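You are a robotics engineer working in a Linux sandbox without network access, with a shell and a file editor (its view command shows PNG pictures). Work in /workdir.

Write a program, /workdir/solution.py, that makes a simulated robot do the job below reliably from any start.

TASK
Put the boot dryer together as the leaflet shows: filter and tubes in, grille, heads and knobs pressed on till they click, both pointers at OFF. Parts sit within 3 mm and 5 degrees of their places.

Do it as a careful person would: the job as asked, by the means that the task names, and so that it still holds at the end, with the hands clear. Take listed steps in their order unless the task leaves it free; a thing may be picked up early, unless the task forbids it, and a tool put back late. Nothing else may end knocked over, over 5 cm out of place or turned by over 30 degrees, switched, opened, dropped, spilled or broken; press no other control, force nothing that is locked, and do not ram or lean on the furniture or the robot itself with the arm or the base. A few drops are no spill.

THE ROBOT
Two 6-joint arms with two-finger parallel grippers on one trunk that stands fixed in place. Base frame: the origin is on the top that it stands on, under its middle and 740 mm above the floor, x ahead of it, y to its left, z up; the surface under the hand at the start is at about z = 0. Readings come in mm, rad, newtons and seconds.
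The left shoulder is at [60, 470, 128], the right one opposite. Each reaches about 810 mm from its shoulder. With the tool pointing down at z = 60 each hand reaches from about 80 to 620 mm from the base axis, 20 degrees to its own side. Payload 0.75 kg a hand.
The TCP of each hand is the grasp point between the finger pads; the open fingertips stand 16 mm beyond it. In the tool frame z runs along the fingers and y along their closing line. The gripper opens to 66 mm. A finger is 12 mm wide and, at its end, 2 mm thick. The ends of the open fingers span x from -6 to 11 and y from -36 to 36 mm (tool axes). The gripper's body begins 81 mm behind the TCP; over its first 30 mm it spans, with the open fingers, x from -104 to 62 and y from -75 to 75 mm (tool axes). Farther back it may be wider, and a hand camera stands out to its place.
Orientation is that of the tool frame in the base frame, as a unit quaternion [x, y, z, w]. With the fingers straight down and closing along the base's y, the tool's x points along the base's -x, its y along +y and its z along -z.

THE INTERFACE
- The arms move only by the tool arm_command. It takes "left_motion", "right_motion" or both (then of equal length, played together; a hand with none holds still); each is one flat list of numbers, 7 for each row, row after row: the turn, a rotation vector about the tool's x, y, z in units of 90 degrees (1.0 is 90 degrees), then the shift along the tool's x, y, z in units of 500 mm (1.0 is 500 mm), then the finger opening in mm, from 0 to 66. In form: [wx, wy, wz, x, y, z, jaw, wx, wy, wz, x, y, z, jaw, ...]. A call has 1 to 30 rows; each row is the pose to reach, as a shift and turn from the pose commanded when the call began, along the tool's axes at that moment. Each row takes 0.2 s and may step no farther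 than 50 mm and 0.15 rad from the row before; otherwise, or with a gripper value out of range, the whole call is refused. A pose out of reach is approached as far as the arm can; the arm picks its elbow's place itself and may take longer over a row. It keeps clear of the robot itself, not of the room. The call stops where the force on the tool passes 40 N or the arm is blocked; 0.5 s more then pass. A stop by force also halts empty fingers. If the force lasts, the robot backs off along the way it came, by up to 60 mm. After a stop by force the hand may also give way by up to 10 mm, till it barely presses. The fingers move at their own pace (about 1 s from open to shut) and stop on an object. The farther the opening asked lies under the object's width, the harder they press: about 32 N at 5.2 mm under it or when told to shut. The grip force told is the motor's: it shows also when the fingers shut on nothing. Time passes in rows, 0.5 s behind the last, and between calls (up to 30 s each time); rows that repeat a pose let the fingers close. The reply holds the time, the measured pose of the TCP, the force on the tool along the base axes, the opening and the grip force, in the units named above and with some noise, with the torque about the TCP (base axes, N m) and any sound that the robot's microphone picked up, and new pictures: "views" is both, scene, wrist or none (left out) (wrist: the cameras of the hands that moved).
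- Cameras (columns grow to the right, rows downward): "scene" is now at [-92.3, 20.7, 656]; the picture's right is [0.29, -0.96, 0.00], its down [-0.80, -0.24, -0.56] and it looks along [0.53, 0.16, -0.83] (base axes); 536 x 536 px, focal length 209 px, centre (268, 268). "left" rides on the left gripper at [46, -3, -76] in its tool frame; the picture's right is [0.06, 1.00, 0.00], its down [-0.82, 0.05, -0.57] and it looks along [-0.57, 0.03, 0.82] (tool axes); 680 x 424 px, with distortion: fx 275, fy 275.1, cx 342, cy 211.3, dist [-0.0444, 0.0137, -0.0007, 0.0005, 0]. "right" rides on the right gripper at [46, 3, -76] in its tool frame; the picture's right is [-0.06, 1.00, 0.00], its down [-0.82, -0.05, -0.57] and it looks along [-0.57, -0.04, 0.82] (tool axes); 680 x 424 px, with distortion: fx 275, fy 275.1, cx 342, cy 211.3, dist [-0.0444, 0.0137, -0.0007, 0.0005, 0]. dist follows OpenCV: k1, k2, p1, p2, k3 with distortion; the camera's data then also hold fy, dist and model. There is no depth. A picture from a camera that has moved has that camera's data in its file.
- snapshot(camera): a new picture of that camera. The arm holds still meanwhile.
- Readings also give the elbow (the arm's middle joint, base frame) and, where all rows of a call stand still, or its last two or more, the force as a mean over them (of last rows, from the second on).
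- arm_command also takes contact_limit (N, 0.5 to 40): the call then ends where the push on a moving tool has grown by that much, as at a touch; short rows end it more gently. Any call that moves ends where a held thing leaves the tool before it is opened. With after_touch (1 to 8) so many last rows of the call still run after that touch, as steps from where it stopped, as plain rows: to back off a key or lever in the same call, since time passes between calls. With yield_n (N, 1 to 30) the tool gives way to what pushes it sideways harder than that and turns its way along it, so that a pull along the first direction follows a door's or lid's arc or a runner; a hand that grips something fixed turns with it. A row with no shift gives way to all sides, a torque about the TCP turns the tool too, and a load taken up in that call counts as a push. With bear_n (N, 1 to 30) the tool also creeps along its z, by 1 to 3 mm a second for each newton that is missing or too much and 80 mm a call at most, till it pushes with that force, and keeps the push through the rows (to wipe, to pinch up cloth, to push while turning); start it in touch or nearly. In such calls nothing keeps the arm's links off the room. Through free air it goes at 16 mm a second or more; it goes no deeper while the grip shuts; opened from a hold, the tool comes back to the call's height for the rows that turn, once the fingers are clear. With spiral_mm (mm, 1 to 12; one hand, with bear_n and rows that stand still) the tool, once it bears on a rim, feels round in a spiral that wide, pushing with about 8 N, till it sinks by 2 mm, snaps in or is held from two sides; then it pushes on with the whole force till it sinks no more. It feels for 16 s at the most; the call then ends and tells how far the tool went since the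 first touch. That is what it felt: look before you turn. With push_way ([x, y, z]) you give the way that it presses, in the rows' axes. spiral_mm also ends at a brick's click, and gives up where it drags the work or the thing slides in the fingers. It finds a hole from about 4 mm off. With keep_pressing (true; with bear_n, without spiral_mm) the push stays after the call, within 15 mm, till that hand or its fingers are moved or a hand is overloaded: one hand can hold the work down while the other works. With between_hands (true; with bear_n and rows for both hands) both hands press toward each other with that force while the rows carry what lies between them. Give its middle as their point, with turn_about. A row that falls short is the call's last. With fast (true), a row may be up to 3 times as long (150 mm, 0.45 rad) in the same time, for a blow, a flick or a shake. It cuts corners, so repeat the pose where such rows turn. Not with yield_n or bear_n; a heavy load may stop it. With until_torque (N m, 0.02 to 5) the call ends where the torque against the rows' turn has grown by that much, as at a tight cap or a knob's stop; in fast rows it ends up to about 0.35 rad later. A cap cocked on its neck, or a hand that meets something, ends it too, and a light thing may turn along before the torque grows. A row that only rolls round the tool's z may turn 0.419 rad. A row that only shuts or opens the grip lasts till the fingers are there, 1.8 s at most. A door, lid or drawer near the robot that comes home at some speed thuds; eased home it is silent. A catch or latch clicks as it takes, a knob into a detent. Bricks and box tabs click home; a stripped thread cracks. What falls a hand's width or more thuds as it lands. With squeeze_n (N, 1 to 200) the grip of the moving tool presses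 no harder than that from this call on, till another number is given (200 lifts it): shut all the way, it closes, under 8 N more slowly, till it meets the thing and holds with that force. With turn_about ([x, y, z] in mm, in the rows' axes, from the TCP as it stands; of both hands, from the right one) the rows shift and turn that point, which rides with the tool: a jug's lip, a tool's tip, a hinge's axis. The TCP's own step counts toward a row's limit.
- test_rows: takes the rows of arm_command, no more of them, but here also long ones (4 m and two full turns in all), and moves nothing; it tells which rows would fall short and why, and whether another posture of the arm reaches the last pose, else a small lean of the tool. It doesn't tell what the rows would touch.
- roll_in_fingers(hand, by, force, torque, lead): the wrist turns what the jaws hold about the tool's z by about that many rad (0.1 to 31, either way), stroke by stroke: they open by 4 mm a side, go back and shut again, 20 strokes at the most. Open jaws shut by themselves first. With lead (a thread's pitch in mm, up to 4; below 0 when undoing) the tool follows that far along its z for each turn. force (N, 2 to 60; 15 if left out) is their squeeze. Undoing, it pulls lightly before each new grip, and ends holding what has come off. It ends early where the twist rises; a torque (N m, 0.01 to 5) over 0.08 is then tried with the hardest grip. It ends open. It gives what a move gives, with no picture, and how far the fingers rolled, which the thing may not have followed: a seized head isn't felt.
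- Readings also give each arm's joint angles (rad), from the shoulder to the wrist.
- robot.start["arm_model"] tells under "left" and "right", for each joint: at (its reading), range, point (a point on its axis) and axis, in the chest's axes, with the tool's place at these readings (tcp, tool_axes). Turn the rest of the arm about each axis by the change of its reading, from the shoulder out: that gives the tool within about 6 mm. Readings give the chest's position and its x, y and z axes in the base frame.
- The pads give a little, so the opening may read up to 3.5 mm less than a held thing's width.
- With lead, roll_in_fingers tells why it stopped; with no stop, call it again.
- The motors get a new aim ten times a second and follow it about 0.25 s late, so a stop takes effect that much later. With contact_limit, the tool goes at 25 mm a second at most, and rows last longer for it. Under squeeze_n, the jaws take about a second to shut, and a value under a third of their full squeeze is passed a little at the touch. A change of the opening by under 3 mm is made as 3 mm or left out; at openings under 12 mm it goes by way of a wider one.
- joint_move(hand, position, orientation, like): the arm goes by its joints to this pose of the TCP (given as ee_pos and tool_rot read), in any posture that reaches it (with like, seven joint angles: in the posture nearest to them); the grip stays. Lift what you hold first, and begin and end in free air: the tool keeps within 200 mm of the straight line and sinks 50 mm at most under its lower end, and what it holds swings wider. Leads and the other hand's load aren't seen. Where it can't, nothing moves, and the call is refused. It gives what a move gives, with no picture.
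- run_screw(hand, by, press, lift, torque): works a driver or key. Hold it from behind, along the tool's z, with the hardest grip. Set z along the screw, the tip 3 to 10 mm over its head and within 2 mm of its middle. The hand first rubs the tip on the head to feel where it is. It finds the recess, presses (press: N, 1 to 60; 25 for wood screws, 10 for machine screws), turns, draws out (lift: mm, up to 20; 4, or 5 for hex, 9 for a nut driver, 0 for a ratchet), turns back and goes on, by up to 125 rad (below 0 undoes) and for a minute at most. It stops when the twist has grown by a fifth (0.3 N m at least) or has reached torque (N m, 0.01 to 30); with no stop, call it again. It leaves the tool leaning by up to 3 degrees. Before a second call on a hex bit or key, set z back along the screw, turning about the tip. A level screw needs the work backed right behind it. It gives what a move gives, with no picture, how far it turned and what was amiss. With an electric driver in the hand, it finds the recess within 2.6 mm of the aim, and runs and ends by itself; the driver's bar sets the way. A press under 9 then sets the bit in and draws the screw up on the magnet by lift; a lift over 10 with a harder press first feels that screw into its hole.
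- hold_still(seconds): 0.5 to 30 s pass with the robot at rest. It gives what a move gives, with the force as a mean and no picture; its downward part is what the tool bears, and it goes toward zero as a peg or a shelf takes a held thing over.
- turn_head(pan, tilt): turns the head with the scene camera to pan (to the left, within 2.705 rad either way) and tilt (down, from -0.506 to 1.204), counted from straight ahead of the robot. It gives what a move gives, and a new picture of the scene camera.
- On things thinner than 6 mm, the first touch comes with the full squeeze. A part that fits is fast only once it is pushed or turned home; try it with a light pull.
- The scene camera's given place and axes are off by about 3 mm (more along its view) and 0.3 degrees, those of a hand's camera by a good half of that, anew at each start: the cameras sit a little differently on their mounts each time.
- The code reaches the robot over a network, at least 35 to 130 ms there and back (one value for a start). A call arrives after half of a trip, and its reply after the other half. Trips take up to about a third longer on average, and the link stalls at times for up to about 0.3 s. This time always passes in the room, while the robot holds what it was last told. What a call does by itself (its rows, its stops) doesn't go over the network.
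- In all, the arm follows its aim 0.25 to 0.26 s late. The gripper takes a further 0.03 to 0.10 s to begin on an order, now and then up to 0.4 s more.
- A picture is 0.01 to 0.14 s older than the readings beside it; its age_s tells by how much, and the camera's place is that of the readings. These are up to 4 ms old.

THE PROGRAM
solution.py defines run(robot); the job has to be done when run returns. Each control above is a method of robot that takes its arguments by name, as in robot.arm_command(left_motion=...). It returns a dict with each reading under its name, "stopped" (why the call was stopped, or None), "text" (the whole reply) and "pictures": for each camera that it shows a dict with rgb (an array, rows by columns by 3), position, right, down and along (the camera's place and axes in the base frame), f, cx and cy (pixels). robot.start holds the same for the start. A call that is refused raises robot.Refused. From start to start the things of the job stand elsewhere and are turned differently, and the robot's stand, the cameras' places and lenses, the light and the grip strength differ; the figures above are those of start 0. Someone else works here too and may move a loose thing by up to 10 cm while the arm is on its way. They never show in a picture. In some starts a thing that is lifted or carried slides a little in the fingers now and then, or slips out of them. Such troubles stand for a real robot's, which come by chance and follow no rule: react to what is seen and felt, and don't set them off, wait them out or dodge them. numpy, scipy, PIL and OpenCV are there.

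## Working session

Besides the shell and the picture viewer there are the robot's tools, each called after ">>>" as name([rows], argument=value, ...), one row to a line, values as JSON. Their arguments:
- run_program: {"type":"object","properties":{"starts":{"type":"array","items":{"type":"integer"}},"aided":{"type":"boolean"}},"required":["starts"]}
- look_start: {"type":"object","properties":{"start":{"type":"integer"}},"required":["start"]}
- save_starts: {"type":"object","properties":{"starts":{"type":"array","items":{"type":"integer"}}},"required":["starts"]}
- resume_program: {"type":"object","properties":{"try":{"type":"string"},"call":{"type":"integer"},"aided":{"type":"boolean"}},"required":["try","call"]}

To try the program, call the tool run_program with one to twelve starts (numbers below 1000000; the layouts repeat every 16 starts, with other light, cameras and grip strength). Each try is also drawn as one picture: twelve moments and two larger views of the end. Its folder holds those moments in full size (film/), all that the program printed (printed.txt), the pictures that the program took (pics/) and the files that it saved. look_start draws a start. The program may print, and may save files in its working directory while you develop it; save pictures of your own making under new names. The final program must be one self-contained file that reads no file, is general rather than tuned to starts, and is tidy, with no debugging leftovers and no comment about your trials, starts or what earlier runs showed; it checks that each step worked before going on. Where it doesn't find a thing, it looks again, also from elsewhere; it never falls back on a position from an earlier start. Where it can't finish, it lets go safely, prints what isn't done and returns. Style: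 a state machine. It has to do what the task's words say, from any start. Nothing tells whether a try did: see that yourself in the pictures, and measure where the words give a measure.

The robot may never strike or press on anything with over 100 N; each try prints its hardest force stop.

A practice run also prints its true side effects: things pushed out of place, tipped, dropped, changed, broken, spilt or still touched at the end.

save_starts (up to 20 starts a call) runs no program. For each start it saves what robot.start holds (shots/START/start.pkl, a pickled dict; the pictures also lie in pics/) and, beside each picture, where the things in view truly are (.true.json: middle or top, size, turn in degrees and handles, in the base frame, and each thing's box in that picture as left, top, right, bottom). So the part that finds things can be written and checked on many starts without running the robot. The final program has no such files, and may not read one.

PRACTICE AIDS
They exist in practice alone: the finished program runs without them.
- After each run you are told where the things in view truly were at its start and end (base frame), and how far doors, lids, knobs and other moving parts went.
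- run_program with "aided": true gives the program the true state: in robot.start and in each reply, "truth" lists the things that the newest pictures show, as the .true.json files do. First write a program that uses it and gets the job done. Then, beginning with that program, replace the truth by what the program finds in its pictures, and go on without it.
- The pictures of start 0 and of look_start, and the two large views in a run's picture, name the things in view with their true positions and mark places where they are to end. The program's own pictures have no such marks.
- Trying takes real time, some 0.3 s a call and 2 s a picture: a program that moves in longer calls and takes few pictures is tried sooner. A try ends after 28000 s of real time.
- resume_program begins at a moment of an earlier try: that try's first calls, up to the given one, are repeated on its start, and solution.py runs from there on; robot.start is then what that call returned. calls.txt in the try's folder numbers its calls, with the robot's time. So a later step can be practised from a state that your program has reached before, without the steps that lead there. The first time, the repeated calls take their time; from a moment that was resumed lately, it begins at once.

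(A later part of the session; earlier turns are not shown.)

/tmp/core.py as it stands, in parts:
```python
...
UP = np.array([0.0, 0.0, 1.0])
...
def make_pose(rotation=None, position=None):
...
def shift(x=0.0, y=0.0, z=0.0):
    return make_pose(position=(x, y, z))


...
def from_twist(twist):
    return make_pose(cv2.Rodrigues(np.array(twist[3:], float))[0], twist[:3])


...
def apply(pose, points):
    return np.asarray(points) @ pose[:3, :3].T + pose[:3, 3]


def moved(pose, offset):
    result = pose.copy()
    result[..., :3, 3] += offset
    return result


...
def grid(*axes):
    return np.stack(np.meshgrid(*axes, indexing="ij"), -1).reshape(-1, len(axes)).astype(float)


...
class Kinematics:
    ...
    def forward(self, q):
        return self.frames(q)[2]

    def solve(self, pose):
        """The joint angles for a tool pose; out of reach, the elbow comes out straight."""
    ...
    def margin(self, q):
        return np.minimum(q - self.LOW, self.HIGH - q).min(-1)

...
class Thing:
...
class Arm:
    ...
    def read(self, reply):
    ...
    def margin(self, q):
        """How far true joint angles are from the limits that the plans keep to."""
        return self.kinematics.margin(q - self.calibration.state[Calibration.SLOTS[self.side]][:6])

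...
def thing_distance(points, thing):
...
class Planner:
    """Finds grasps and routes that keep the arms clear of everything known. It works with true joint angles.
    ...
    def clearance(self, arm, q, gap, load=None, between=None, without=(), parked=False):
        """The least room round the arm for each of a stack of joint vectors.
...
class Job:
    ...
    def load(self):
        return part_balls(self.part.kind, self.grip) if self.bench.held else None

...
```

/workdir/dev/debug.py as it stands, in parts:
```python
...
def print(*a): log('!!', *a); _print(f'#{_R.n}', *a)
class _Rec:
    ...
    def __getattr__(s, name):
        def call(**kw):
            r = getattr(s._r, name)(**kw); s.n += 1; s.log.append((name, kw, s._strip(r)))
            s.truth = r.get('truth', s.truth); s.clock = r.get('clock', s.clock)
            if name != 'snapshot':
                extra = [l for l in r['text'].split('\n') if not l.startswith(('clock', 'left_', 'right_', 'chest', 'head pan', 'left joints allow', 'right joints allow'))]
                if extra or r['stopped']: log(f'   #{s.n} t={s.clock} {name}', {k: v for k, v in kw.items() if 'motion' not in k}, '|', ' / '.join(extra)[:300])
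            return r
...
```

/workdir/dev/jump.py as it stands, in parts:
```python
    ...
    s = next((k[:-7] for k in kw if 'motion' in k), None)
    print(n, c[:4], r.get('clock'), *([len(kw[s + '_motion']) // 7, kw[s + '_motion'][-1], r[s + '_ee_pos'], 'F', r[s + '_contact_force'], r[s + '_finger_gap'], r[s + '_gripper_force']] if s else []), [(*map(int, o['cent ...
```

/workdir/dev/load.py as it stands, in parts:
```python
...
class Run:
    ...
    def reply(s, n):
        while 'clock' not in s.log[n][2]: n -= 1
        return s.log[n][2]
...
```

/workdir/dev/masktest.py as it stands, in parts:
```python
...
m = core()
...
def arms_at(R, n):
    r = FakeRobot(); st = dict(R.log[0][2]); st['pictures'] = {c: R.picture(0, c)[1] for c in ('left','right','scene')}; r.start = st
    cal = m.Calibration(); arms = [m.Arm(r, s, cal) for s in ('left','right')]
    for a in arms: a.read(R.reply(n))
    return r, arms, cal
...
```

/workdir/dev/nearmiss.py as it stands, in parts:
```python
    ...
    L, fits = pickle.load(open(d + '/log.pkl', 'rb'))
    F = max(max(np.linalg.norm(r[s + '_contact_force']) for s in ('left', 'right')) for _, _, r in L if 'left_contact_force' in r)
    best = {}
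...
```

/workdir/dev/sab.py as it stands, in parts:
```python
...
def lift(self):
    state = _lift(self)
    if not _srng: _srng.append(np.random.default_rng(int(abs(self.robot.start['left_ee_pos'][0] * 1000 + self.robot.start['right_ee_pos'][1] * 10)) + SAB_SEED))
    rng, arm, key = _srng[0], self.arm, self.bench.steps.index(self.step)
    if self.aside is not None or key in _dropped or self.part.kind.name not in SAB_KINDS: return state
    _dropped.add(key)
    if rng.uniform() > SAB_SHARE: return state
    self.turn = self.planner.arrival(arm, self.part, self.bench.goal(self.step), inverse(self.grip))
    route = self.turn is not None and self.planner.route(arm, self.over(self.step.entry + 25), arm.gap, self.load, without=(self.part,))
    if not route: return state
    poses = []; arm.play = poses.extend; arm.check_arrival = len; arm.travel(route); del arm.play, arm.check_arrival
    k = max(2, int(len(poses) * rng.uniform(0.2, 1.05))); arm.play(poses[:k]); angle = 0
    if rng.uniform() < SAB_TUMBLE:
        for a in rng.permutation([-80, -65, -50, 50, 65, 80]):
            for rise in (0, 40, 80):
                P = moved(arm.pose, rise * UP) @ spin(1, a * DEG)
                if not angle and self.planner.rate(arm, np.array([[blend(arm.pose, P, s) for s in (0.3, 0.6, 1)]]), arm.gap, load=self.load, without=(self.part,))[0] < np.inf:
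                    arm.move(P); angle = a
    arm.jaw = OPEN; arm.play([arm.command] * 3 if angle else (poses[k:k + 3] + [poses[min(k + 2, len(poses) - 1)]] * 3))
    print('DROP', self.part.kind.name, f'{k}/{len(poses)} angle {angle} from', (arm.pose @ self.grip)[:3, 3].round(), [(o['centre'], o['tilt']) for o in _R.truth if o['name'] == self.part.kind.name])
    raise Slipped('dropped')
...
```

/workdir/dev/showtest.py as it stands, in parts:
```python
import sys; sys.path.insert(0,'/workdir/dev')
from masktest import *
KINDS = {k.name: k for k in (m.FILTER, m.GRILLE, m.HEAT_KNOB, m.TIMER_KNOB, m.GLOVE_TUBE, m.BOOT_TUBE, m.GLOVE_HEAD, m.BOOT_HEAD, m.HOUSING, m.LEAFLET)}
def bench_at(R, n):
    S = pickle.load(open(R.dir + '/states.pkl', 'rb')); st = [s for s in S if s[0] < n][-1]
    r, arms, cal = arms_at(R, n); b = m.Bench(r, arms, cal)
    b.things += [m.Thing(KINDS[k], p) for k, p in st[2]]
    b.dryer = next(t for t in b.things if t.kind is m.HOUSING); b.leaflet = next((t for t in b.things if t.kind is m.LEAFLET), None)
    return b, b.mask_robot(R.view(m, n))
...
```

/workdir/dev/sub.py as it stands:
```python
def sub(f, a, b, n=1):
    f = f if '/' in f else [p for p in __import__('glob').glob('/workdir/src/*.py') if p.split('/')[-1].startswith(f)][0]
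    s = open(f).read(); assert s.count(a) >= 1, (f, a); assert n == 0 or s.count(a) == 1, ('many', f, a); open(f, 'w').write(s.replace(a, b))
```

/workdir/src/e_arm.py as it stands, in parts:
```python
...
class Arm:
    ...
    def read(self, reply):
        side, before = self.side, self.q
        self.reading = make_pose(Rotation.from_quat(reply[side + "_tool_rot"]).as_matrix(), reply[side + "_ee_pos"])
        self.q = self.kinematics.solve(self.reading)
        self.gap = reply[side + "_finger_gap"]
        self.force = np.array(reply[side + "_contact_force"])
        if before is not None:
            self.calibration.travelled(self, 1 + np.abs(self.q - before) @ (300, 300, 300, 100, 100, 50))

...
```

View /workdir/runs/045_start414/film.png

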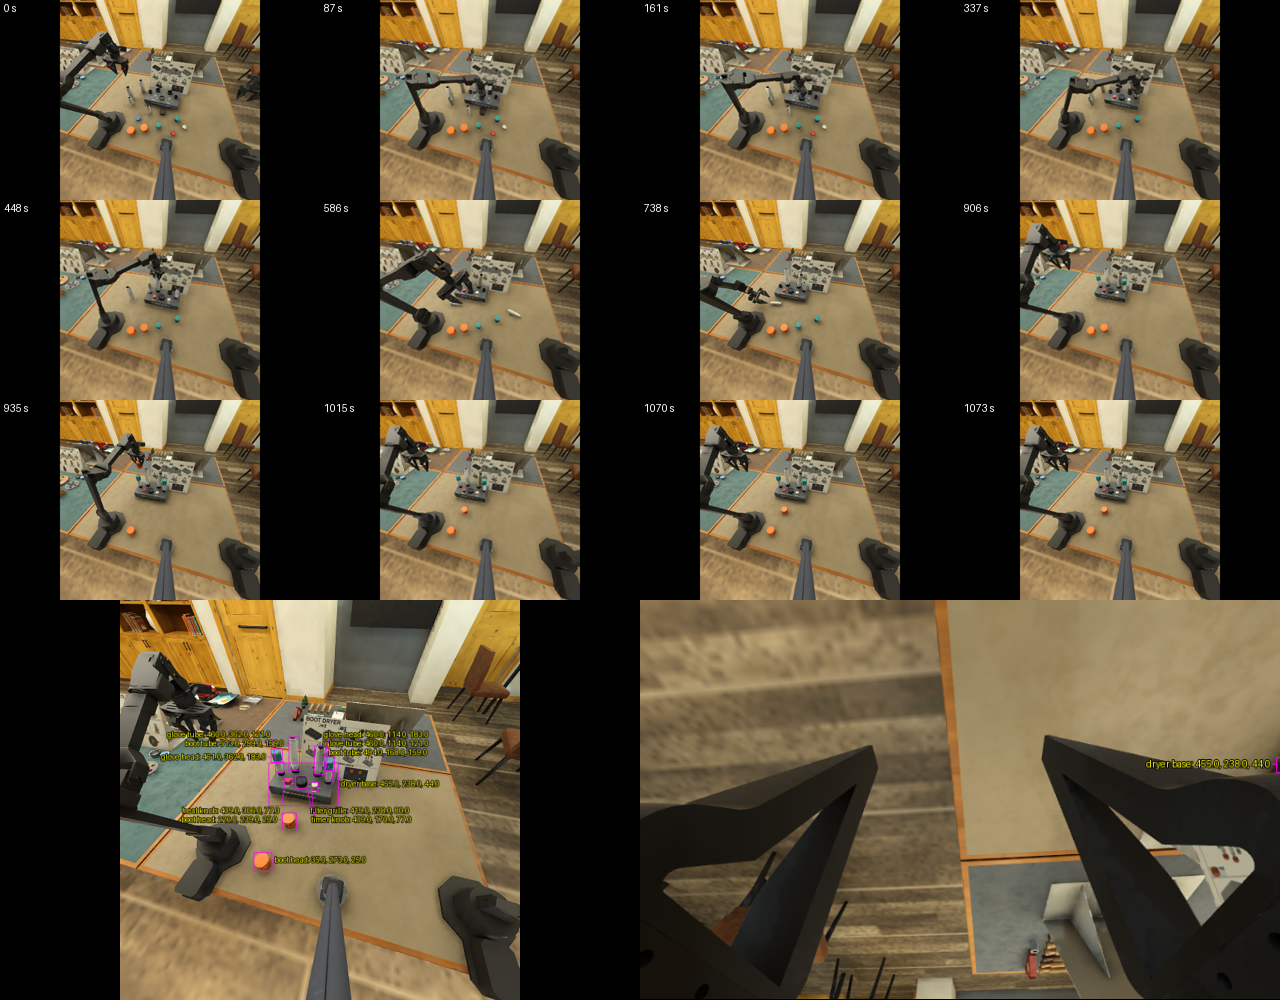

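```bash
cd /workdir && sed -n 421,432p runs/045_start414/trace.txt | cut -c1-400; python3 - <<'E'
import sys; sys.path.insert(0,'/workdir/dev')
from showtest import *
R = Run('045_start414')
r, arms, cal = arms_at(R, 369); arm = arms[0]
b, v = bench_at(R, 376)
S = pickle.load(open(R.dir + '/states.pkl', 'rb')); st = [s for s in S if s[0] <= 369][-1]
things = [m.Thing(KINDS[k], p) for k, p in st[2]]
pl = m.Planner(arms, things)
for n in (368, 369, 370, 371, 372, 373):
    name, kw, rep = R.log[n]; print(n, name, rep.get('left_ee_pos'), rep.get('left_joint angles'), rep.get('left_contact_force'))
    print('   ', [l for l in rep['text'].split('\n') if not l.startswith(('clock', 'left_', 'right_', 'chest', 'head pan'))])
    if n in (370, 371):
        a = R.reply(n - 1); rows = np.array(kw['left_motion']).reshape(-1, 7); T = m.make_pose(m.Rotation.from_quat(a['left_tool_rot']).as_matrix(), a['left_ee_pos'])
        P = np.array([T @ m.from_twist(np.r_[row[3:6] * 500, row[:3] * np.pi / 2]) for row in rows]); Q = arm.kinematics.solve(P)
        c = pl.clearance(arm, Q, 66)
        for p, q, cc in zip(P, Q, c): print('     ', p[:3, 3].round(0), q.round(2), round(float(cc)))
E
```

```text
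#362 t=517.6 cpu=57 STROKE
#368 t=526.5 cpu=57 VERIFY
   #369 fit dryer base: m=0.70 n=145 s=0.34 d=[ 0.1 -0.3 -0. ] [-0.1  0.   0. ]
   #369 fit boot tube: m=0.76 n=332 s=0.42 d=[-0.9  0.2 -0.1] [-0.1  0.3 -0. ]
   RESULT boot tube@[442.   53.5 148.3] lean 0 yaw -18.9 rel [-0.5 -0.8 -0.1] survey turn 72.0 
#369 t=526.5 cpu=58 SURVEY
   #370 t=536.5 arm_command {} | heard: thud
   #371 t=542.7 arm_command {} | left hand out of reach, approached as far as the arm can: row 28 (row 28: joint 5 at its end (1 is at the shoulder); short by 10.0 mm and 0.052 rad) / heard: thud
!! survey: row 1 steps farther than a row can; nothing moved
#371 t=542.7 cpu=60 RECOVER
#373 t=545.3 cpu=60 SURVEY
   #376 fit-scene dryer base: m=0.27 n=283 s=0.12 d=[ 0.4  0.2 -0. ] [-0.  -0.   0.1]
368 arm_command [427.1, 63.8, 205.0] [0.874, 0.475, 0.0, 1.005, -0.106, 1.365, 0.37] [0.3, -1.0, -2.5]
    ["left joints allow a turn about the tool's z of: [3.316, -2.618]"]
369 snapshot None None None
    ['taken']
370 arm_command [511.4, 465.9, 301.2] [0.281, 0.182, 0.0, 1.237, -0.653, 1.564, 0.443] [0.2, 0.0, -1.8]
    ["left joints allow a turn about the tool's z of: [3.491, -2.618]", 'heard: thud']
      [417.  69. 203.] [ 0.89  0.44  1.07 -0.13  1.34  0.4 ] 18
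      [397.  80. 198.] [ 0.93  0.37  1.2  -0.18  1.31  0.46] 20
      [387.  86. 195.] [ 0.94  0.33  1.27 -0.21  1.29  0.49] 22
      [387.  86. 195.] [ 0.94  0.33  1.27 -0.21  1.29  0.49] 22
      [394.  93. 197.] [ 0.93  0.33  1.27 -0.22  1.3   0.49] 16
      [401. 101. 199.] [ 0.91  0.32  1.27 -0.23  1.3   0.49] 9
      [408. 109. 201.] [ 0.9   0.32  1.27 -0.24  1.31  0.49] 1
      [414. 117. 204.] [ 0.88  0.32  1.27 -0.25  1.32  0.49] -2
      [421. 125. 206.] [ 0.86  0.31  1.27 -0.27  1.33  0.49] -9
      [427. 134. 209.] [ 0.85  0.31  1.26 -0.28  1.33  0.48] -12
      [434. 144. 211.] [ 0.83  0.3   1.26 -0.29  1.34  0.48] -11
      [440. 153. 214.] [ 0.81  0.3   1.26 -0.31  1.35  0.48] -4
      [447. 164. 217.] [ 0.79  0.3   1.26 -0.32  1.36  0.48] 7
      [453. 175. 220.] [ 0.77  0.29  1.26 -0.33  1.36  0.48] 9
      [460. 187. 223.] [ 0.75  0.29  1.26 -0.35  1.37  0.48] -2
      [466. 199. 226.] [ 0.73  0.28  1.26 -0.37  1.38  0.48] -10
      [473. 212. 230.] [ 0.71  0.28  1.26 -0.38  1.39  0.48] -6
      [479. 226. 234.] [ 0.69  0.27  1.26 -0.4   1.4   0.48] -3
      [485. 241. 238.] [ 0.66  0.27  1.26 -0.42  1.41  0.48] 7
      [491. 257. 243.] [ 0.63  0.26  1.25 -0.44  1.43  0.47] 17
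      [496. 274. 248.] [ 0.61  0.25  1.25 -0.46  1.44  0.47] 30
      [501. 291. 253.] [ 0.58  0.25  1.25 -0.48  1.45  0.47] 42
      [506. 310. 258.] [ 0.55  0.24  1.25 -0.5   1.46  0.47] 57
      [509. 330. 264.] [ 0.52  0.23  1.25 -0.53  1.48  0.47] 75
      [512. 350. 270.] [ 0.48  0.22  1.25 -0.55  1.49  0.47] 90
      [514. 372. 277.] [ 0.45  0.22  1.24 -0.58  1.51  0.46] 104
      [515. 395. 284.] [ 0.41  0.21  1.24 -0.6   1.52  0.46] 120
      [515. 418. 291.] [ 0.37  0.2   1.24 -0.63  1.54  0.46] 123
      [513. 442. 299.] [ 0.34  0.19  1.24 -0.66  1.56  0.46] 128
      [510. 466. 307.] [ 0.3   0.18  1.24 -0.69  1.58  0.45] 138
371 arm_command [-55.7, 660.8, 549.7] [-1.309, -0.164, 0.0, 1.175, -1.703, 2.19, 0.346] [0.6, 0.9, -0.2]
    ['left hand out of reach, approached as far as the arm can: row 28 (row 28: joint 5 at its end (1 is at the shoulder); short by 10.0 mm and 0.052 rad)', "left joints allow a turn about the tool's z of: [3.316, -2.618]", 'heard: thud']
      [507. 491. 309.] [ 0.24  0.17  1.24 -0.68  1.58  0.44] 140
      [500. 517. 317.] [ 0.19  0.16  1.23 -0.72  1.6   0.44] 143
      [492. 542. 325.] [ 0.15  0.15  1.23 -0.75  1.62  0.44] 144
      [482. 568. 334.] [ 0.1   0.14  1.23 -0.78  1.64  0.44] 144
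      [470. 593. 344.] [ 0.05  0.13  1.23 -0.82  1.66  0.43] 144
      [456. 618. 353.] [ 0.    0.12  1.23 -0.86  1.68  0.43] 144
      [439. 642. 363.] [-0.05  0.11  1.23 -0.89  1.7   0.43] 144
      [421. 664. 373.] [-0.1   0.1   1.22 -0.93  1.73  0.42] 145
      [400. 686. 384.] [-0.15  0.08  1.22 -0.97  1.75  0.42] 145
      [378. 705. 395.] [-0.2   0.07  1.22 -1.01  1.77  0.42] 145
      [354. 723. 405.] [-0.26  0.06  1.22 -1.05  1.8   0.41] 145
      [329. 738. 416.] [-0.32  0.05  1.21 -1.09  1.82  0.41] 145
      [302. 752. 428.] [-0.37  0.03  1.21 -1.14  1.85  0.41] 146
      [274. 762. 439.] [-0.43  0.02  1.21 -1.18  1.87  0.4 ] 146
      [246. 770. 450.] [-0.49  0.01  1.21 -1.22  1.9   0.4 ] 146
      [217. 775. 461.] [-0.55 -0.01  1.2  -1.27  1.93  0.39] 146
      [188. 777. 471.] [-0.61 -0.02  1.2  -1.31  1.95  0.39] 146
      [159. 776. 482.] [-0.67 -0.04  1.2  -1.36  1.98  0.39] 146
      [131. 772. 492.] [-0.73 -0.05  1.2  -1.4   2.01  0.38] 147
      [104. 765. 502.] [-0.79 -0.06  1.19 -1.45  2.03  0.38] 147
      [ 78. 756. 511.] [-0.85 -0.08  1.19 -1.49  2.06  0.37] 147
      [ 54. 745. 520.] [-0.91 -0.09  1.19 -1.54  2.09  0.37] 145
      [ 32. 731. 529.] [-0.97 -0.11  1.18 -1.59  2.11  0.36] 143
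      [ 11. 715. 537.] [-1.03 -0.12  1.18 -1.63  2.14  0.35] 141
      [ -7. 698. 544.] [-1.09 -0.14  1.18 -1.68  2.16  0.35] 139
      [-22. 680. 551.] [-1.15 -0.15  1.17 -1.72  2.19  0.34] 137
      [-35. 660. 557.] [-1.21 -0.17  1.17 -1.77  2.22  0.34] 136
      [-46. 640. 563.] [-1.27 -0.18  1.16 -1.81  2.24  0.33] 135
      [-54. 620. 567.] [-1.33 -0.19  1.16 -1.86  2.27  0.33] 133
      [-60. 600. 572.] [-1.38 -0.21  1.16 -1.9   2.29  0.32] 132
372 arm_command [-54.9, 663.3, 548.4] [-1.309, -0.157, 0.0, 1.175, -1.703, 2.192, 0.347] [-0.7, -0.4, -0.1]
    ["left joints allow a turn about the tool's z of: [3.316, -2.618]"]
373 arm_command [-54.1, 666.0, 596.4] [-1.309, -0.009, 0.0, 0.798, -1.854, 2.147, 0.075] [-1.1, -3.6, -4.8]
    ["left joints allow a turn about the tool's z of: [3.142, -2.967]"]
```

```bash
cd /workdir && cat src/f_plan.py src/a_geometry.py
```

```text
# ---------------------------------------------------------------- planning

POST = (np.array([0.0, 0.0, 0.0]), np.array([-160.0, 0.0, 640.0]), 42.0)
POST_FOOT = (0, 0, 50, -10, 12)


def hand_balls(gap):
    """Balls (x, y, z, radius) that cover the hand. The camera guides the fingertips, so they need less room."""
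    finger = [(x, gap / 2 + y, z, radius) for y, z, radius, xs in (
        (1, 15, -3, (-5, 10)), (4, 2, -1, (-5, 9)), (8, -14, 5, (-7, 9)), (14, -32, 13, (-8, 10)),
        (22, -55, 21, (-4, 4))) for x in xs]
    body = [(x, y, -96, 15) for x in (-50, -18, 15, 47) for y in (-60, -30, 0, 30, 60)]
    body += [(x, y, z, 16) for x, z in ((-88, -98), (-95, -118)) for y in (-15, 15)]
    body += [(46, 0, -84, 14), (0, -62, -87, 14), (0, 62, -87, 14)]
    wrist = [(0, 0, -135, 48), (-60, 0, -135, 40), (0, 0, -190, 50)]
    return np.array(finger + [(x, -y, z, radius) for x, y, z, radius in finger] + body + wrist, float)


def part_balls(kind, pose):
    angles = np.arange(8) * math.pi / 4
    heights = np.linspace(3, kind.height - 3, 2 + int(kind.height // 35))
    points = [((kind.radius - 3) * math.cos(a), (kind.radius - 3) * math.sin(a), z) for a in angles for z in heights]
    return np.c_[apply(pose, points), np.full(len(points), 4.0)]


def box_distance(excess):
    return np.linalg.norm(np.maximum(excess, 0), axis=-1) + np.minimum(excess.max(-1), 0)


def cylinder_distance(points, x, y, radius, bottom, top):
    return box_distance(np.stack([np.hypot(points[..., 0] - x, points[..., 1] - y) - radius,
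                                  np.abs(points[..., 2] - (bottom + top) / 2) - (top - bottom) / 2], -1))


def rod_distance(points, start, end, radius):
    axis = end - start
    share = np.clip(((points - start) * axis).sum(-1) / (axis ** 2).sum(-1), 0, 1)
    return np.linalg.norm(points - start - share[..., None] * axis, axis=-1) - radius


def thing_distance(points, thing):
    own = apply(inverse(thing.pose), points)
    if thing.kind is LEAFLET:
        return LEAFLET.distance(own)
    if thing.kind is HOUSING:
        box = box_distance(np.abs(own - (HOUSING.LOW + HOUSING.HIGH) / 2) - (HOUSING.HIGH - HOUSING.LOW) / 2)
        return np.min([box] + [cylinder_distance(own, *solid) for solid in HOUSING.solids + HOUSING.SHAFTS], 0)
    return cylinder_distance(own, 0, 0, thing.kind.radius, 0, thing.kind.height)


def grip_pose(tilt, tips):
    """The tool's pose in a part's frame, leaning toward x, with the fingertips that far above the part's bottom."""
    overhang = (16 - PAD) * math.cos(tilt) + max(11 * math.sin(tilt), -6 * math.sin(tilt))
    return shift(z=tips + overhang) @ spin(1, math.pi - tilt) @ shift(z=-PAD)


def opening_for(kind):
    return min(OPEN, 2 * kind.radius + 12)


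@dataclass
class Grasp:
    """An arm and its tool's pose in the frame of the part to be picked up, or a stack of such poses."""
    arm: Arm
    tool: np.ndarray
    cost: float


class Planner:
    """Finds grasps and routes that keep the arms clear of everything known. It works with true joint angles.

    The hands stay above its floor. After setbacks it shuns the tool poses at which a pick has failed, its whim adds
    a random share to the costs, and its daring is how much less room than usual will do to pick a part up.
    """
    ROOM = 5.0
    STANDOFF = 70.0
    TILTS = np.array([10, 20, 0, 30, 37, 44, 50, 57, -12, 65, -25, 75, 90, -40, -55, -70, -90]) * DEG
    BEARINGS = np.arange(30) * 12 * DEG

    def __init__(self, arms, things):
        self.arms, self.things = arms, things
        self.floor = self.whim = self.daring = 0.0
        self.shunned = []
        self.random = np.random.default_rng(0)

    def clearance(self, arm, q, gap, load=None, between=None, without=(), parked=False):
        """The least room round the arm for each of a stack of joint vectors.

        The load is a set of balls in the tool's frame; the thing named by between may lie between the fingers.
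        """
        elbow, wrist, tool = arm.kinematics.frames(q)
        shoulder, elbow, wrist = arm.kinematics.shoulder, elbow[:, None, :3, 3], wrist[:, None, :3, 3]
        balls = hand_balls(gap) if load is None else np.vstack([hand_balls(gap), load])
        hand = np.einsum("nij,kj->nki", tool[:, :3, :3], balls[:, :3]) + tool[:, None, :3, 3]
        shares = np.linspace(0.2, 1, 6)[:, None]
        points = np.concatenate([hand, shoulder + shares * (elbow - shoulder), wrist + shares * (elbow - wrist)], 1)
        radii = np.r_[balls[:, 3], np.full(12, 42.0)]

        room = np.min([points[..., 2], rod_distance(points, *POST), cylinder_distance(points, *POST_FOOT)], 0)
        for thing in self.things:
            if thing not in without:
                distance = thing_distance(points, thing)
                if thing is between:
                    distance[:, :20] = np.inf
                room = np.minimum(room, distance)
        for other in self.arms:
            if other is not arm:
                joints = other.kinematics.frames(other.rest if parked else other.kinematics.solve(other.pose))
                corners = [other.kinematics.shoulder] + [frame[:3, 3] for frame in joints]
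                for start, end, radius in zip(corners, corners[1:], (55, 55, 110)):
                    room = np.minimum(room, rod_distance(points, start, end, radius))
        own = np.min([cylinder_distance(hand, *shoulder[:2], 112, -10, 90), rod_distance(hand, shoulder, elbow, 45),
                      hand[..., 2] - self.floor], 0)
        room[:, :len(balls)] = np.minimum(room[:, :len(balls)], own)
        return (room - radii).min(1)

    def rate(self, arm, tracks, gap, slack=0.0, **options):
        """The cost of each track (a short run of tool poses); infinite where the arm can't follow it freely."""
        q = arm.kinematics.solve(tracks)
        margin = arm.margin(q).min(1)
        good = (margin > -0.015 * slack) & (np.abs(np.diff(q, axis=1)).max((1, 2), initial=0) < 0.9)
        cost = np.full(len(tracks), np.inf)
        if good.any():
            q, margin = q[good], margin[good]
            room = self.clearance(arm, q.reshape(-1, 6), gap, parked=True, **options).reshape(len(q), -1).min(1)
            strain = 4 * np.maximum(0.3 - margin, 0) + 0.5 * np.abs(q[..., 3]).max(1) + 0.1 * np.abs(q[..., 5]).max(1)
            cost[good] = np.where(room > self.ROOM - slack, 30 / np.clip(room, 1, 25) + strain, np.inf)
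        return cost

    def pick_costs(self, arm, part, tools, slack=0.0):
        poses = part.pose @ tools
        tracks = np.stack([poses @ shift(z=-self.STANDOFF), poses @ shift(z=-30), poses, moved(poses, (0, 0, 45))], 1)
        level, cost = np.abs(poses[:, 2, 1]) < 0.12, np.full(len(tools), np.inf)
        cost[level] = self.rate(arm, tracks[level], opening_for(part.kind), self.daring + slack, between=part)
        for failed in self.shunned:
            apart = np.abs(poses - failed)
            cost += 6 * ((apart[:, :3, :3].max((1, 2)) < 0.4) & (apart[:, :3, 3].max(1) < 25))
        return cost

    def place_costs(self, arm, part, goal, tools, slack=0.0):
        poses = moved(goal, part.kind.proud * UP) @ tools
        tracks = np.stack([moved(poses, (0, 0, 65)), moved(poses, (0, 0, 30)), poses, poses @ shift(z=-50)], 1)
        level, cost = np.abs(poses[:, 2, 1]) < 0.2, np.full(len(tools), np.inf)
        cost[level] = self.rate(arm, tracks[level], opening_for(part.kind), slack, without=(part,))
        return cost

    def holds(self, kind, steepest=90.0, by_foot=False):
        """The ways to hold a kind of part, each from all sides."""
        holds, end = [], kind.flip if by_foot else np.eye(4)
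        tilts = self.TILTS[np.abs(self.TILTS) <= steepest * DEG]
        for tilt, arm, tips in itertools.product(tilts, self.arms, kind.grips):
            tool = grip_pose(tilt, tips)
            camera = tool @ arm.mount
            foot_unseen = unit(inverse(camera)[:3, 3])[2] < math.cos(37 * DEG)
            seat_hidden = np.hypot(*camera[:2, 3]) < kind.radius + 4
            cost = 1.5 * abs(tilt - 15 * DEG) + 1.5 * (tilt < 0) + 2.5 * foot_unseen + 6 * seat_hidden
            holds.append(Grasp(arm, end @ spin(2, self.BEARINGS) @ tool, cost + self.random.uniform(0, self.whim)))
        return holds

    def misturn(self, part):
        """What it costs for a part to arrive turned by each of the bearings."""
        return np.abs(wrap(self.BEARINGS)) * 4 + 3 * (self.BEARINGS > 0) if part.aimed else 0 * self.BEARINGS

    def grasp(self, part, goal, holds=None):
        """The best grasp that takes the part to the goal, or None."""
        best = Grasp(None, None, np.inf)
        for hold in self.holds(part.kind, part.kind.steepest) if holds is None else holds:
            cost = hold.cost + (self.pick_costs(hold.arm, part, hold.tool) if hold.cost + 2.4 < best.cost else np.inf)
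            if np.min(cost) + 1.2 < best.cost:
                placing = self.place_costs(hold.arm, part, goal, hold.tool)
                cost += [(np.roll(placing, -side) + self.misturn(part)).min() for side in range(len(placing))]
                if cost.min() < best.cost:
                    best = Grasp(hold.arm, hold.tool[cost.argmin()], cost.min())
        return best if best.arm else None

    def arrival(self, arm, part, goal, tool):
        """The turn about its axis with which the held part is best set down at the goal, or None."""
        turns = spin(2, self.BEARINGS)
        cost = self.place_costs(arm, part, goal, turns @ tool, slack=3.0) + self.misturn(part)
        return turns[cost.argmin()] if cost.min() < np.inf else None

    def rests(self, part):
        """Poses at free spots of the table where the part may be put aside, standing ones first."""
        spots = grid(np.arange(130, 460, 30), np.arange(-330, 340, 30), [20])
        room = np.min([thing_distance(spots, thing) for thing in self.things if thing is not part]
                      + [rod_distance(spots, *POST)]
                      + [cylinder_distance(spots, *arm.kinematics.shoulder[:2], 140, 0, 90) for arm in self.arms], 0)
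        worth, chosen = np.minimum(room, 130) - 0.1 * np.linalg.norm(spots - part.pose[:3, 3], axis=1), []
        for index in np.argsort(-worth):
            apart = np.linalg.norm(spots[chosen] - spots[index], axis=1)
            if room[index] > part.kind.radius + 35 and (apart > 85).all():
                chosen.append(index)
        standing = [shift(*spots[index, :2]) for index in chosen[:8]]
        lying = shift(z=part.kind.radius) @ spin(1, math.pi / 2) @ inverse(part.kind.middle)
        return standing + [shift(*spots[index, :2]) @ spin(2, angle) @ lying
                           for index in chosen[:4] if room[index] > part.kind.height / 2 + 30
                           for angle in np.arange(8) * math.pi / 4]

    def ways_aside(self, part, rests):
        """Those of the rests that the part can be taken to, each with its grasp."""
        holds = [hold for hold in self.holds(part.kind) + self.holds(part.kind, by_foot=True)
                 if self.pick_costs(hold.arm, part, hold.tool).min() < np.inf]
        for rest in rests:
            grasp = self.grasp(part, rest, holds)
            if grasp:
                yield grasp, rest

    def clear_away(self, part, neighbour):
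        """A grasp and a rest that take the part well away from its neighbour, or None."""
        rests = [rest for rest in self.rests(part) if thing_distance(rest[:3, 3], neighbour) > 160]
        return next(self.ways_aside(part, rests), None)

    def relay(self, part, goal):
        """A grasp and a rest on the table from which the part can go on to the goal or be stood up; or None."""
        kind, start, plans = part.kind, part.pose, []
        holds = [hold for hold in self.holds(kind, kind.steepest)
                 if self.place_costs(hold.arm, part, goal, hold.tool).min() < np.inf]
        for grasp, rest in self.ways_aside(part, self.rests(part)):
            if plans and lean(rest) > 1:
                break
            part.pose = rest
            onward = self.grasp(part, goal, holds) or (
                lean(rest) > 1 and not kind.bore and self.grasp(part, shift(*rest[:2, 3]), self.holds(kind)))
            part.pose = start
            if onward:
                plans.append((grasp.cost + onward.cost, grasp, rest))
        return min(plans, key=lambda plan: plan[0])[1:] if plans else None

    def blocked_by(self, part, goal, others):
        """Whether the part could be taken if the others weren't there."""
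        everything = list(self.things)
        self.things[:] = [thing for thing in everything if thing not in others]
        free = self.grasp(part, goal) or self.relay(part, goal)
        self.things[:] = everything
        return bool(free)

    def route(self, arm, goal, gap, load=None, without=()):
        """Joint readings that lead to the tool pose with room to spare, or None."""
        start, end = arm.kinematics.solve(arm.pose), arm.kinematics.solve(goal)
        ends = arm.kinematics.forward(np.array([start, end]))[:, :3, 3]
        snug = self.clearance(arm, np.array([start, end]), gap, load, without=without)

        def cost(first, last):
            reach = np.abs(last - first) @ (550, 550, 400, 150, 200, 100)
            q = np.linspace(first, last, 3 + int(reach / 25))
            away = np.linalg.norm(arm.kinematics.forward(q)[:, None, :3, 3] - ends, axis=-1)
            needed = np.minimum((snug - 4 + 0.25 * np.maximum(away - 15, 0)).min(1), 28)
            return reach + 150 if (self.clearance(arm, q, gap, load, without=without) > needed).all() else np.inf

        if cost(start, end) < np.inf:
            return [arm.calibration.readings_for(arm, goal)]
        exits, entries = [(0.0, start)], [(0.0, end)]
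        for attempt in range(8):
            for anchor, found, other in ((start, exits, end), (end, entries, start)):
                for via in self.detours(arm, anchor, other, attempt):
                    found.append((cost(anchor, via), via))
                found[:] = sorted((item for item in found if item[0] < np.inf), key=lambda item: item[0])
            pairs = sorted(((a + b + np.abs(p - r) @ (550, 550, 400, 150, 200, 100), i, j)
                            for i, (a, p) in enumerate(exits) for j, (b, r) in enumerate(entries)))
            tried = pairs[:40] + [pairs[k] for k in np.sort(self.random.choice(len(pairs), min(60, len(pairs)), False))]
            for _, i, j in tried:
                if cost(exits[i][1], entries[j][1]) < np.inf:
                    vias = [exits[i][1]] * (i > 0) + [entries[j][1]] * (j > 0) + [end]
                    return [arm.calibration.readings_for(arm, arm.kinematics.forward(via)) for via in vias]
        return None

    def detours(self, arm, anchor, other, attempt):
        """Postures above the anchor, straight up at first and then scattered."""
        pose = arm.kinematics.forward(anchor)
        if attempt == 0:
            vias = arm.kinematics.solve(np.array([moved(pose, (0, 0, rise)) for rise in (40, 80, 130, 190, 260)]))
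        else:
            vias = anchor + self.random.uniform(0, 0.6, (14, 1)) * (other - anchor)
            vias += self.random.normal((0, -0.3, 0, 0, 0, 0), (0.1, 0.2, 0.25, 0.1, 0.2, 0.1), (14, 6)) \
                * (0.7 + 0.2 * attempt)
        return vias[arm.margin(vias) > 0]


"""Puts the boot dryer together in the leaflet's order, guided by the head camera and the two hand cameras.

Lengths are in mm and angles in rad. A pose is a 4x4 matrix; a twist is a shift followed by a rotation vector.
"""
import contextlib
import copy
import itertools
import math
import re
from dataclasses import dataclass

import cv2
import numpy as np
from scipy.spatial.transform import Rotation

DEG = math.pi / 180
UP = np.array([0.0, 0.0, 1.0])


# ---------------------------------------------------------------- poses

def make_pose(rotation=None, position=None):
    pose = np.eye(4)
    if rotation is not None:
        pose[:3, :3] = rotation
    if position is not None:
        pose[:3, 3] = position
    return pose


def shift(x=0.0, y=0.0, z=0.0):
    return make_pose(position=(x, y, z))


def spin(axis, angle):
    """Poses that turn about the axis 0, 1 or 2; the angle may be an array."""
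    angle = np.asarray(angle, float)
    pose = np.broadcast_to(np.eye(4), angle.shape + (4, 4)).copy()
    i, j = (axis + 1) % 3, (axis + 2) % 3
    pose[..., i, i] = pose[..., j, j] = np.cos(angle)
    pose[..., j, i] = np.sin(angle)
    pose[..., i, j] = -np.sin(angle)
    return pose


inverse = np.linalg.inv


def from_twist(twist):
    return make_pose(cv2.Rodrigues(np.array(twist[3:], float))[0], twist[:3])


def to_twist(pose):
    return np.r_[pose[:3, 3], Rotation.from_matrix(pose[:3, :3]).as_rotvec()]


def apply(pose, points):
    return np.asarray(points) @ pose[:3, :3].T + pose[:3, 3]


def moved(pose, offset):
    result = pose.copy()
    result[..., :3, 3] += offset
    return result


def unit(vectors):
    return vectors / np.maximum(np.linalg.norm(vectors, axis=-1, keepdims=True), 1e-9)


def wrap(angle):
    return (angle + math.pi) % (2 * math.pi) - math.pi


def heading(pose):
    return math.atan2(pose[1, 0], pose[0, 0])


def lean(pose):
    return math.acos(min(1.0, max(-1.0, pose[2, 2])))


def grid(*axes):
    return np.stack(np.meshgrid(*axes, indexing="ij"), -1).reshape(-1, len(axes)).astype(float)


def spread(*sigmas):
    return np.diag(np.square(sigmas))


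def carried_over(covariance, frame):
    """The covariance of a twist, given in a frame, as it reads in the frame's parent."""
    adjoint = np.kron(np.eye(2), frame[:3, :3])
    adjoint[:3, 3:] = np.cross(frame[:3, 3], frame[:3, :3].T).T
    return adjoint @ covariance @ adjoint.T


# ---------------------------------------------------------------- arm kinematics

class Kinematics:
    """One six-joint arm. Every method also takes stacks of joint vectors or poses."""

    LOW = np.array([-2.9, -1.65, 0.48, -2.3, 0.3, -2.85])
    HIGH = np.array([2.9, 1.13, 2.8, 2.3, 2.1, 2.85])

    def __init__(self, model, chest):
        points = np.array(model["point"]) + chest
        self.shoulder = points[1]
        self.sense = float(np.sign(model["axis"][0][2]))
        upper = points[3] - points[1]
        self.upper = np.linalg.norm(upper)
        self.fore = np.linalg.norm(points[5] - points[3])
        self.hand = np.linalg.norm(np.array(model["tcp"]) + chest - points[5])
        waist = self.sense * model["at"][0]
        self.crank = math.atan2(upper @ (math.cos(waist), math.sin(waist), 0), upper[2]) - model["at"][1]

    def frames(self, q):
        """The frames at the elbow, the wrist and the tool."""
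        q = np.asarray(q)
        elbow = (shift(*self.shoulder) @ spin(2, self.sense * q[..., 0]) @ spin(1, q[..., 1] + self.crank)
                 @ shift(z=self.upper) @ spin(1, q[..., 2] - self.crank))
        wrist = elbow @ shift(z=self.fore) @ spin(2, self.sense * q[..., 3]) @ spin(1, q[..., 4])
        return elbow, wrist, wrist @ shift(z=self.hand) @ spin(2, self.sense * q[..., 5])

    def forward(self, q):
        return self.frames(q)[2]

    def solve(self, pose):
        """The joint angles for a tool pose; out of reach, the elbow comes out straight."""
        reach = pose[..., :3, 3] - self.hand * pose[..., :3, 2] - self.shoulder
        cosine = ((reach ** 2).sum(-1) - self.upper ** 2 - self.fore ** 2) / (2 * self.upper * self.fore)
        bend = np.arccos(np.clip(cosine, -1, 1))
        waist = np.arctan2(reach[..., 1], reach[..., 0])
        pitch = (np.arctan2(np.hypot(reach[..., 0], reach[..., 1]), reach[..., 2])
                 - np.arctan2(self.fore * np.sin(bend), self.upper + self.fore * np.cos(bend)))
        rest = spin(1, -pitch - bend) @ spin(2, -waist) @ pose
        return np.stack([self.sense * waist, pitch - self.crank, bend + self.crank,
                         self.sense * np.arctan2(rest[..., 1, 2], rest[..., 0, 2]),
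                         np.arccos(np.clip(rest[..., 2, 2], -1, 1)),
                         self.sense * np.arctan2(rest[..., 2, 1], -rest[..., 2, 0])], -1)

    def margin(self, q):
        return np.minimum(q - self.LOW, self.HIGH - q).min(-1)

    def gravity(self, q):
        """The relative load of the arm's weight on the shoulder, the elbow and the first two wrist joints."""
        elbow, wrist, tool = self.frames(q)
        hand = np.cross(tool[:3, 2], -UP)
        at_elbow = np.cross(wrist[:3, 3] - elbow[:3, 3], -UP) @ elbow[:3, 1] / self.fore
        at_shoulder = np.hypot(*(wrist[:2, 3] - self.shoulder[:2])) / 400
        return np.array([at_shoulder, at_elbow, self.sense * hand @ elbow[:3, 2], hand @ wrist[:3, 1]])
```

```bash
cd /workdir && cat > dev/routetest.py <<'E'
import sys; sys.path.insert(0,'/workdir/dev')
from showtest import *
import time
R = Run('045_start414')
r, arms, cal = arms_at(R, 369); arm = arms[0]; k = arm.kinematics
S = pickle.load(open(R.dir + '/states.pkl', 'rb')); st = [s for s in S if s[0] <= 369][-1]
things = [m.Thing(KINDS[n], p) for n, p in st[2]]
def radial(q): return k.upper * np.sin(q[..., 1] + k.crank) + k.fore * np.sin(q[..., 1] + q[..., 2])
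print('upper', k.upper, 'fore', k.fore, 'hand', k.hand, 'crank', k.crank, 'rest r', radial(arm.rest))
bad = none = 0; t = time.time(); N = int(sys.argv[1]); L = []
for seed in range(N):
    pl = m.Planner(arms, things); pl.random = np.random.default_rng(seed)
    route = pl.route(arm, k.forward(arm.rest), 66)
    if route is None: none += 1; continue
    Q = np.vstack([np.linspace(a, b, 60) for a, b in zip([arm.q] + route, route)])
    c = pl.clearance(arm, Q, 66).min(); L.append(sum(np.abs(b - a) @ (550, 550, 400, 150, 200, 100) for a, b in zip([arm.q] + route, route)))
    if c < 5 or k.margin(Q).min() < -0.05 or radial(Q).min() < 40: bad += 1; print(seed, 'clearance', round(c), 'r', radial(Q).min().round(), np.round(route, 2).tolist())
print('bad', bad, 'none', none, 'of', N, 'time', (time.time() - t) / N, 'length', np.percentile(L, [10, 50, 90, 100]))
E
python3 dev/routetest.py 150; python3 - <<'E'
import sys; sys.path.insert(0,'/workdir/dev')
from showtest import *
lows = []
for d in sorted(glob.glob('/workdir/runs/04[345]_*') + glob.glob('/workdir/runs/03[69]_*')):
    R = Run(os.path.basename(d)); r, arms, cal = arms_at(R, 0); k = arms[0].kinematics
    Q = np.array([np.delete(rep[s + '_joint angles'], 2) for _, _, rep in R.log if 'clock' in rep for s in ('left', 'right')])
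    rad = k.upper * np.sin(Q[:, 1] + k.crank) + k.fore * np.sin(Q[:, 1] + Q[:, 2])
    lows.append((round(rad.min()), os.path.basename(d)[-3:], sum('out of reach' in rep.get('text', '') for _, _, rep in R.log)))
print(sorted(lows))
E
```

```text
upper 305.89105903899843 fore 300.07888962737786 hand 199.7164489970719 crank 0.19578488512347011 rest r 244.55878638887626
102 clearance -13 r 21.0 [[-2.49, -0.69, 1.28, -2.03, 2.61, 0.93], [-0.19, -0.3, 1.47, 0.0, 1.97, -0.19]]
131 clearance -1 r 103.0 [[0.82, 0.4, 1.03, 0.04, 1.48, 0.37], [-2.83, -0.39, 0.95, 3.05, 2.25, -0.22], [-0.19, -0.3, 1.47, 0.0, 1.97, -0.19]]
bad 2 none 1 of 150 time 1.0252899742126464 length [1399.38 1470.57 1657.14 5477.52]
[(68, '307', 0), (71, '135', 0), (72, '334', 0), (82, '144', 0), (88, '421', 0), (90, '136', 0), (90, '414', 1), (105, '211', 0), (116, '312', 0), (118, '216', 0), (120, '145', 0), (120, '424', 0), (125, '330', 0), (133, '133', 0), (134, '405', 0), (134, '415', 0), (139, '138', 0), (140, '400', 0), (140, '401', 0), (149, '413', 0), (152, '128', 0), (156, '143', 0), (156, '144', 0), (157, '417', 0), (160, '404', 0), (161, '130', 0), (162, '214', 0), (174, '408', 0), (174, '410', 0), (181, '134', 0), (181, '137', 0), (186, '403', 0), (188, '126', 0), (189, '124', 0), (189, '409', 0), (189, '419', 0), (191, '142', 0), (192, '140', 0), (192, '156', 0), (194, '206', 0), (198, '412', 0), (204, '146', 0), (205, '301', 0), (207, '406', 0), (213, '141', 0), (216, '125', 0), (216, '127', 0), (217, '139', 0), (217, '203', 0), (218, '411', 0), (220, '425', 0), (221, '132', 0), (222, '439', 0), (223, '407', 0), (224, '402', 0), (225, '423', 0), (226, '129', 0), (227, '215', 0), (227, '433', 0), (237, '131', 0)]
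```

```bash
cd /workdir && python3 - <<'E'
import sys; sys.path.insert(0,'dev')
from sub import sub
sub('a_', '''    def margin(self, q):
        return np.minimum(q - self.LOW, self.HIGH - q).min(-1)
''', '''    def margin(self, q):
        """How far a posture is from the joints' limits and from having its wrist over the waist, where solve flips."""
        ahead = self.upper * np.sin(q[..., 1] + self.crank) + self.fore * np.sin(q[..., 1] + q[..., 2])
        return np.minimum(np.minimum(q - self.LOW, self.HIGH - q).min(-1), (ahead - 60) / 150)
''')
sub('f_', '''            q = np.linspace(first, last, 3 + int(reach / 25))
''', '''            q = np.linspace(first, last, 3 + int(reach / 25))
            margin = arm.margin(q)
            if margin.min() < min(margin[0], margin[-1], 0) - 0.03:
                return np.inf
''')
sub('f_', '''        """Postures above the anchor, straight up at first and then scattered."""
        pose = arm.kinematics.forward(anchor)
        if attempt == 0:
            vias = arm.kinematics.solve(np.array([moved(pose, (0, 0, rise)) for rise in (40, 80, 130, 190, 260)]))
        else:
            vias = anchor + self.random.uniform(0, 0.6, (14, 1)) * (other - anchor)
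            vias += self.random.normal((0, -0.3, 0, 0, 0, 0), (0.1, 0.2, 0.25, 0.1, 0.2, 0.1), (14, 6)) \\
                * (0.7 + 0.2 * attempt)
''', '''        """Postures above the anchor: straight up at first, then drawn back along the fingers, then scattered."""
        pose = arm.kinematics.forward(anchor)
        if attempt < 2:
            ways = grid((40, 90, 150), (0, 50, 110)) if attempt else grid([0], (40, 80, 130, 190, 260))
            vias = arm.kinematics.solve(np.array([moved(pose @ shift(z=-back), rise * UP) for back, rise in ways]))
        else:
            vias = anchor + self.random.uniform(0, 0.6, (14, 1)) * (other - anchor)
            vias += self.random.normal((0, -0.3, 0, 0, 0, 0), (0.1, 0.2, 0.25, 0.1, 0.2, 0.1), (14, 6)) \\
                * (0.5 + 0.2 * attempt)
''')
sub('f_', 'for attempt in range(8):', 'for attempt in range(9):')
E
python3 dev/routetest.py 30; cat dev/plantest2.py; nproc
```

```text
upper 305.89105903899843 fore 300.07888962737786 hand 199.7164489970719 crank 0.19578488512347011 rest r 244.55878638887626
bad 0 none 0 of 30 time 0.0944186290105184 length [1604.03 1604.03 1604.03 1604.03]
# random layouts built from the 16 seen: Job.choose logic offline
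from plantest import *
import builtins
def layout(seed):
    rng = np.random.default_rng(seed); i = seed % 16
    arms, W, d = world(i)
    if seed < 16: return arms, W, d
    leaf = [t for t in W if t.kind is LEAFLET][0]; rel = inverse(d.pose) @ leaf.pose
    if i in (1, 7): d.pose = shift(*rng.uniform(-15, 15, 2)) @ d.pose @ spin(2, rng.uniform(-8, 8) * DEG)
    else:
        d.pose = shift(rng.uniform(360, 448), rng.uniform(-5, 115)) @ spin(2, (-90 + rng.uniform(-11, 11) + 180 * (rng.uniform() < REV)) * DEG)
        leaf.pose = shift(d.pose[0, 3] + rng.uniform(118, 140), d.pose[1, 3] + rng.uniform(-80, 80)) @ spin(2, (-90 + rng.uniform(-6, 6)) * DEG)
    parts = [t for t in W if t.kind not in (HOUSING, LEAFLET)]; fixed = [d, leaf]
    for t in sorted(parts, key=lambda t: -t.kind.radius):
        p0 = t.pose.copy()
        for k in range(400):
            t.pose = shift(*rng.normal(0, 35 + k / 5, 2)) @ p0
            if t.kind.pointer: t.pose = t.pose @ spin(2, rng.uniform(0, 6.28))
            c = spine(t.kind, t.pose) if lean(t.pose) > 1 else t.pose[None, :3, 3] + 10 * UP
            gap = min(thing_distance(c, o).min() for o in fixed) - t.kind.radius
            if gap > 22 and rod_distance(c, *POST).min() > 45 and min(np.hypot(*(c[0, :2] - a.kinematics.shoulder[:2])) for a in arms) > 150 and min(np.hypot(*(c[0, :2] - a.kinematics.shoulder[:2])) for a in arms) < 520: break
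        fixed.append(t)
    return arms, W, d
REV = float(os.environ.get('REV', 0.25))
def one(seed):
    arms, W, d = layout(seed); J = Job.__new__(Job); J.arms = arms; J.bench = B = Bench(None, arms, arms[0].calibration); B.things += W; B.dryer = d; B.leaflet = [t for t in W if t.kind is LEAFLET][0]
    J.planner = P = Planner(arms, B.things); J.setbacks = J.rounds = 0; J.part = None; t0 = time.time(); line = '%3d %s %.0f:' % (seed, d.pose[:2, 3].round(), heading(d.pose) / DEG)
    for t in W: t.inspected = True
    for it in range(40):
        try: s = J.choose()
        except Hindered as e:
            J.setbacks += 1; line += f' [{e}]' if J.setbacks == 1 else '!'
            if J.setbacks > 4: line += ' FAIL'; break
            continue
        if s is None: break
        if s == J.give_up: line += ' GIVEUP FAIL'; break
        p, a = J.part, J.arm; tilt = round(180 - lean(J.tool) / DEG)
        if J.aside is not None: line += f' [relay {p.kind.name} {a.side[0]}{tilt} {p.pose[:2, 3].round()}>{J.aside[:2, 3].round()}{"L" * int(lean(J.aside) > 1)}]'; p.pose = J.aside; continue
        goal = J.next_pose(J.step); turn = P.arrival(a, p, goal, J.tool); p.pose = goal @ turn; twist = p is J.step.part
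        J.step.part, J.step.sits = p, spin(2, heading(inverse(B.goal(J.step)) @ p.pose)); J.setbacks = J.rounds = 0
        line += f' {"tw" * twist}{a.side[0]}{tilt}'
    else: line += ' FAIL'
    return line + ' t=%.0f' % (time.time() - t0)
if __name__ == '__main__':
    with Pool(2) as p:
        for l in p.imap(one, range(int(sys.argv[1]), int(sys.argv[2]))): print(l, flush=True)
2
```

```bash
cd /workdir && cat > dev/audit.py <<'E'
# clearance along the rows that were really sent, away from the ends of each run of consecutive long calls
import sys; sys.path.insert(0,'/workdir/dev')
from showtest import *
out = []
for d in sorted(sum((glob.glob(f'/workdir/runs/{p}_*') for p in sys.argv[1:]), [])):
    R = Run(os.path.basename(d)); S = pickle.load(open(R.dir + '/states.pkl', 'rb')); r, arms, cal = arms_at(R, 0)
    for n, (name, kw, rep) in enumerate(R.log):
        if name != 'arm_command': continue
        side = 'left' if 'left_motion' in kw else 'right'; rows = np.array(kw[side + '_motion']).reshape(-1, 7)
        if len(rows) < 10: continue
        st = [s for s in S if s[0] < n][-1]; a = R.reply(n - 1)
        for x in arms: x.read(a)
        arm = arms[side == 'right']; T = arm.reading
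        P = np.array([T @ m.from_twist(np.r_[row[3:6] * 500, row[:3] * np.pi / 2]) for row in rows]); Q = arm.kinematics.solve(P)
        things = [m.Thing(KINDS[k], p) for k, p in st[2]]
        if a[side + '_gripper_force'] > 5: things.remove(min(things, key=lambda t: m.thing_distance(m.apply(T, m.UP * 8), t) if t.kind is not m.HOUSING else 1e9))
        c = m.Planner(arms, things).clearance(arm, Q, rows[0, 6] if rows[0, 6] else a[side + '_finger_gap'])
        away = np.minimum(*[np.linalg.norm(P[:, :3, 3] - e[:3, 3], axis=1) for e in (T, P[-1])])
        if (away > 60).any(): out.append((round(float(c[away > 60].min())), os.path.basename(d), n, st[1], round(float(arm.kinematics.margin(Q).min()), 2)))
print(len(out)); [print(o) for o in sorted(out)[:12]]; print('margins'); [print(o) for o in sorted(out, key=lambda o: o[4])[:8]]
E
python3 dev/audit.py 036 039 043 044 045 & python3 dev/plantest2.py 0 48 > /tmp/pt.txt; wait; grep -c FAIL /tmp/pt.txt; grep -c relay /tmp/pt.txt
```

```text
3484
(-12, '045_start414', 370, 'survey', 0.52)
(-4, '036_start124', 587, 'survey', 0.12)
(-3, '036_start124', 592, 'survey', 0.12)
(-1, '036_start124', 597, 'survey', 0.12)
(12, '036_start132', 388, 'survey', 0.12)
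(15, '045_start421', 634, 'survey', 0.14)
(16, '036_start129', 372, 'survey', 0.08)
(16, '039_start145', 434, 'survey', 0.07)
(16, '043_start301', 473, 'survey', 0.53)
(18, '044_start401', 470, 'carry', 0.55)
(20, '045_start417', 460, 'survey', 0.07)
(20, '045_start417', 475, 'carry', 0.53)
margins
(131, '039_start145', 613, 'search', -0.28)
(87, '039_start145', 690, 'carry', -0.28)
(144, '043_start307', 297, 'put_aside', -0.22)
(136, '045_start414', 371, 'survey', -0.19)
(67, '039_start145', 589, 'carry', -0.13)
(92, '039_start145', 615, 'search', -0.09)
(136, '039_start144', 443, 'search', -0.06)
(124, '045_start421', 140, 'survey', -0.06)
0
3
```

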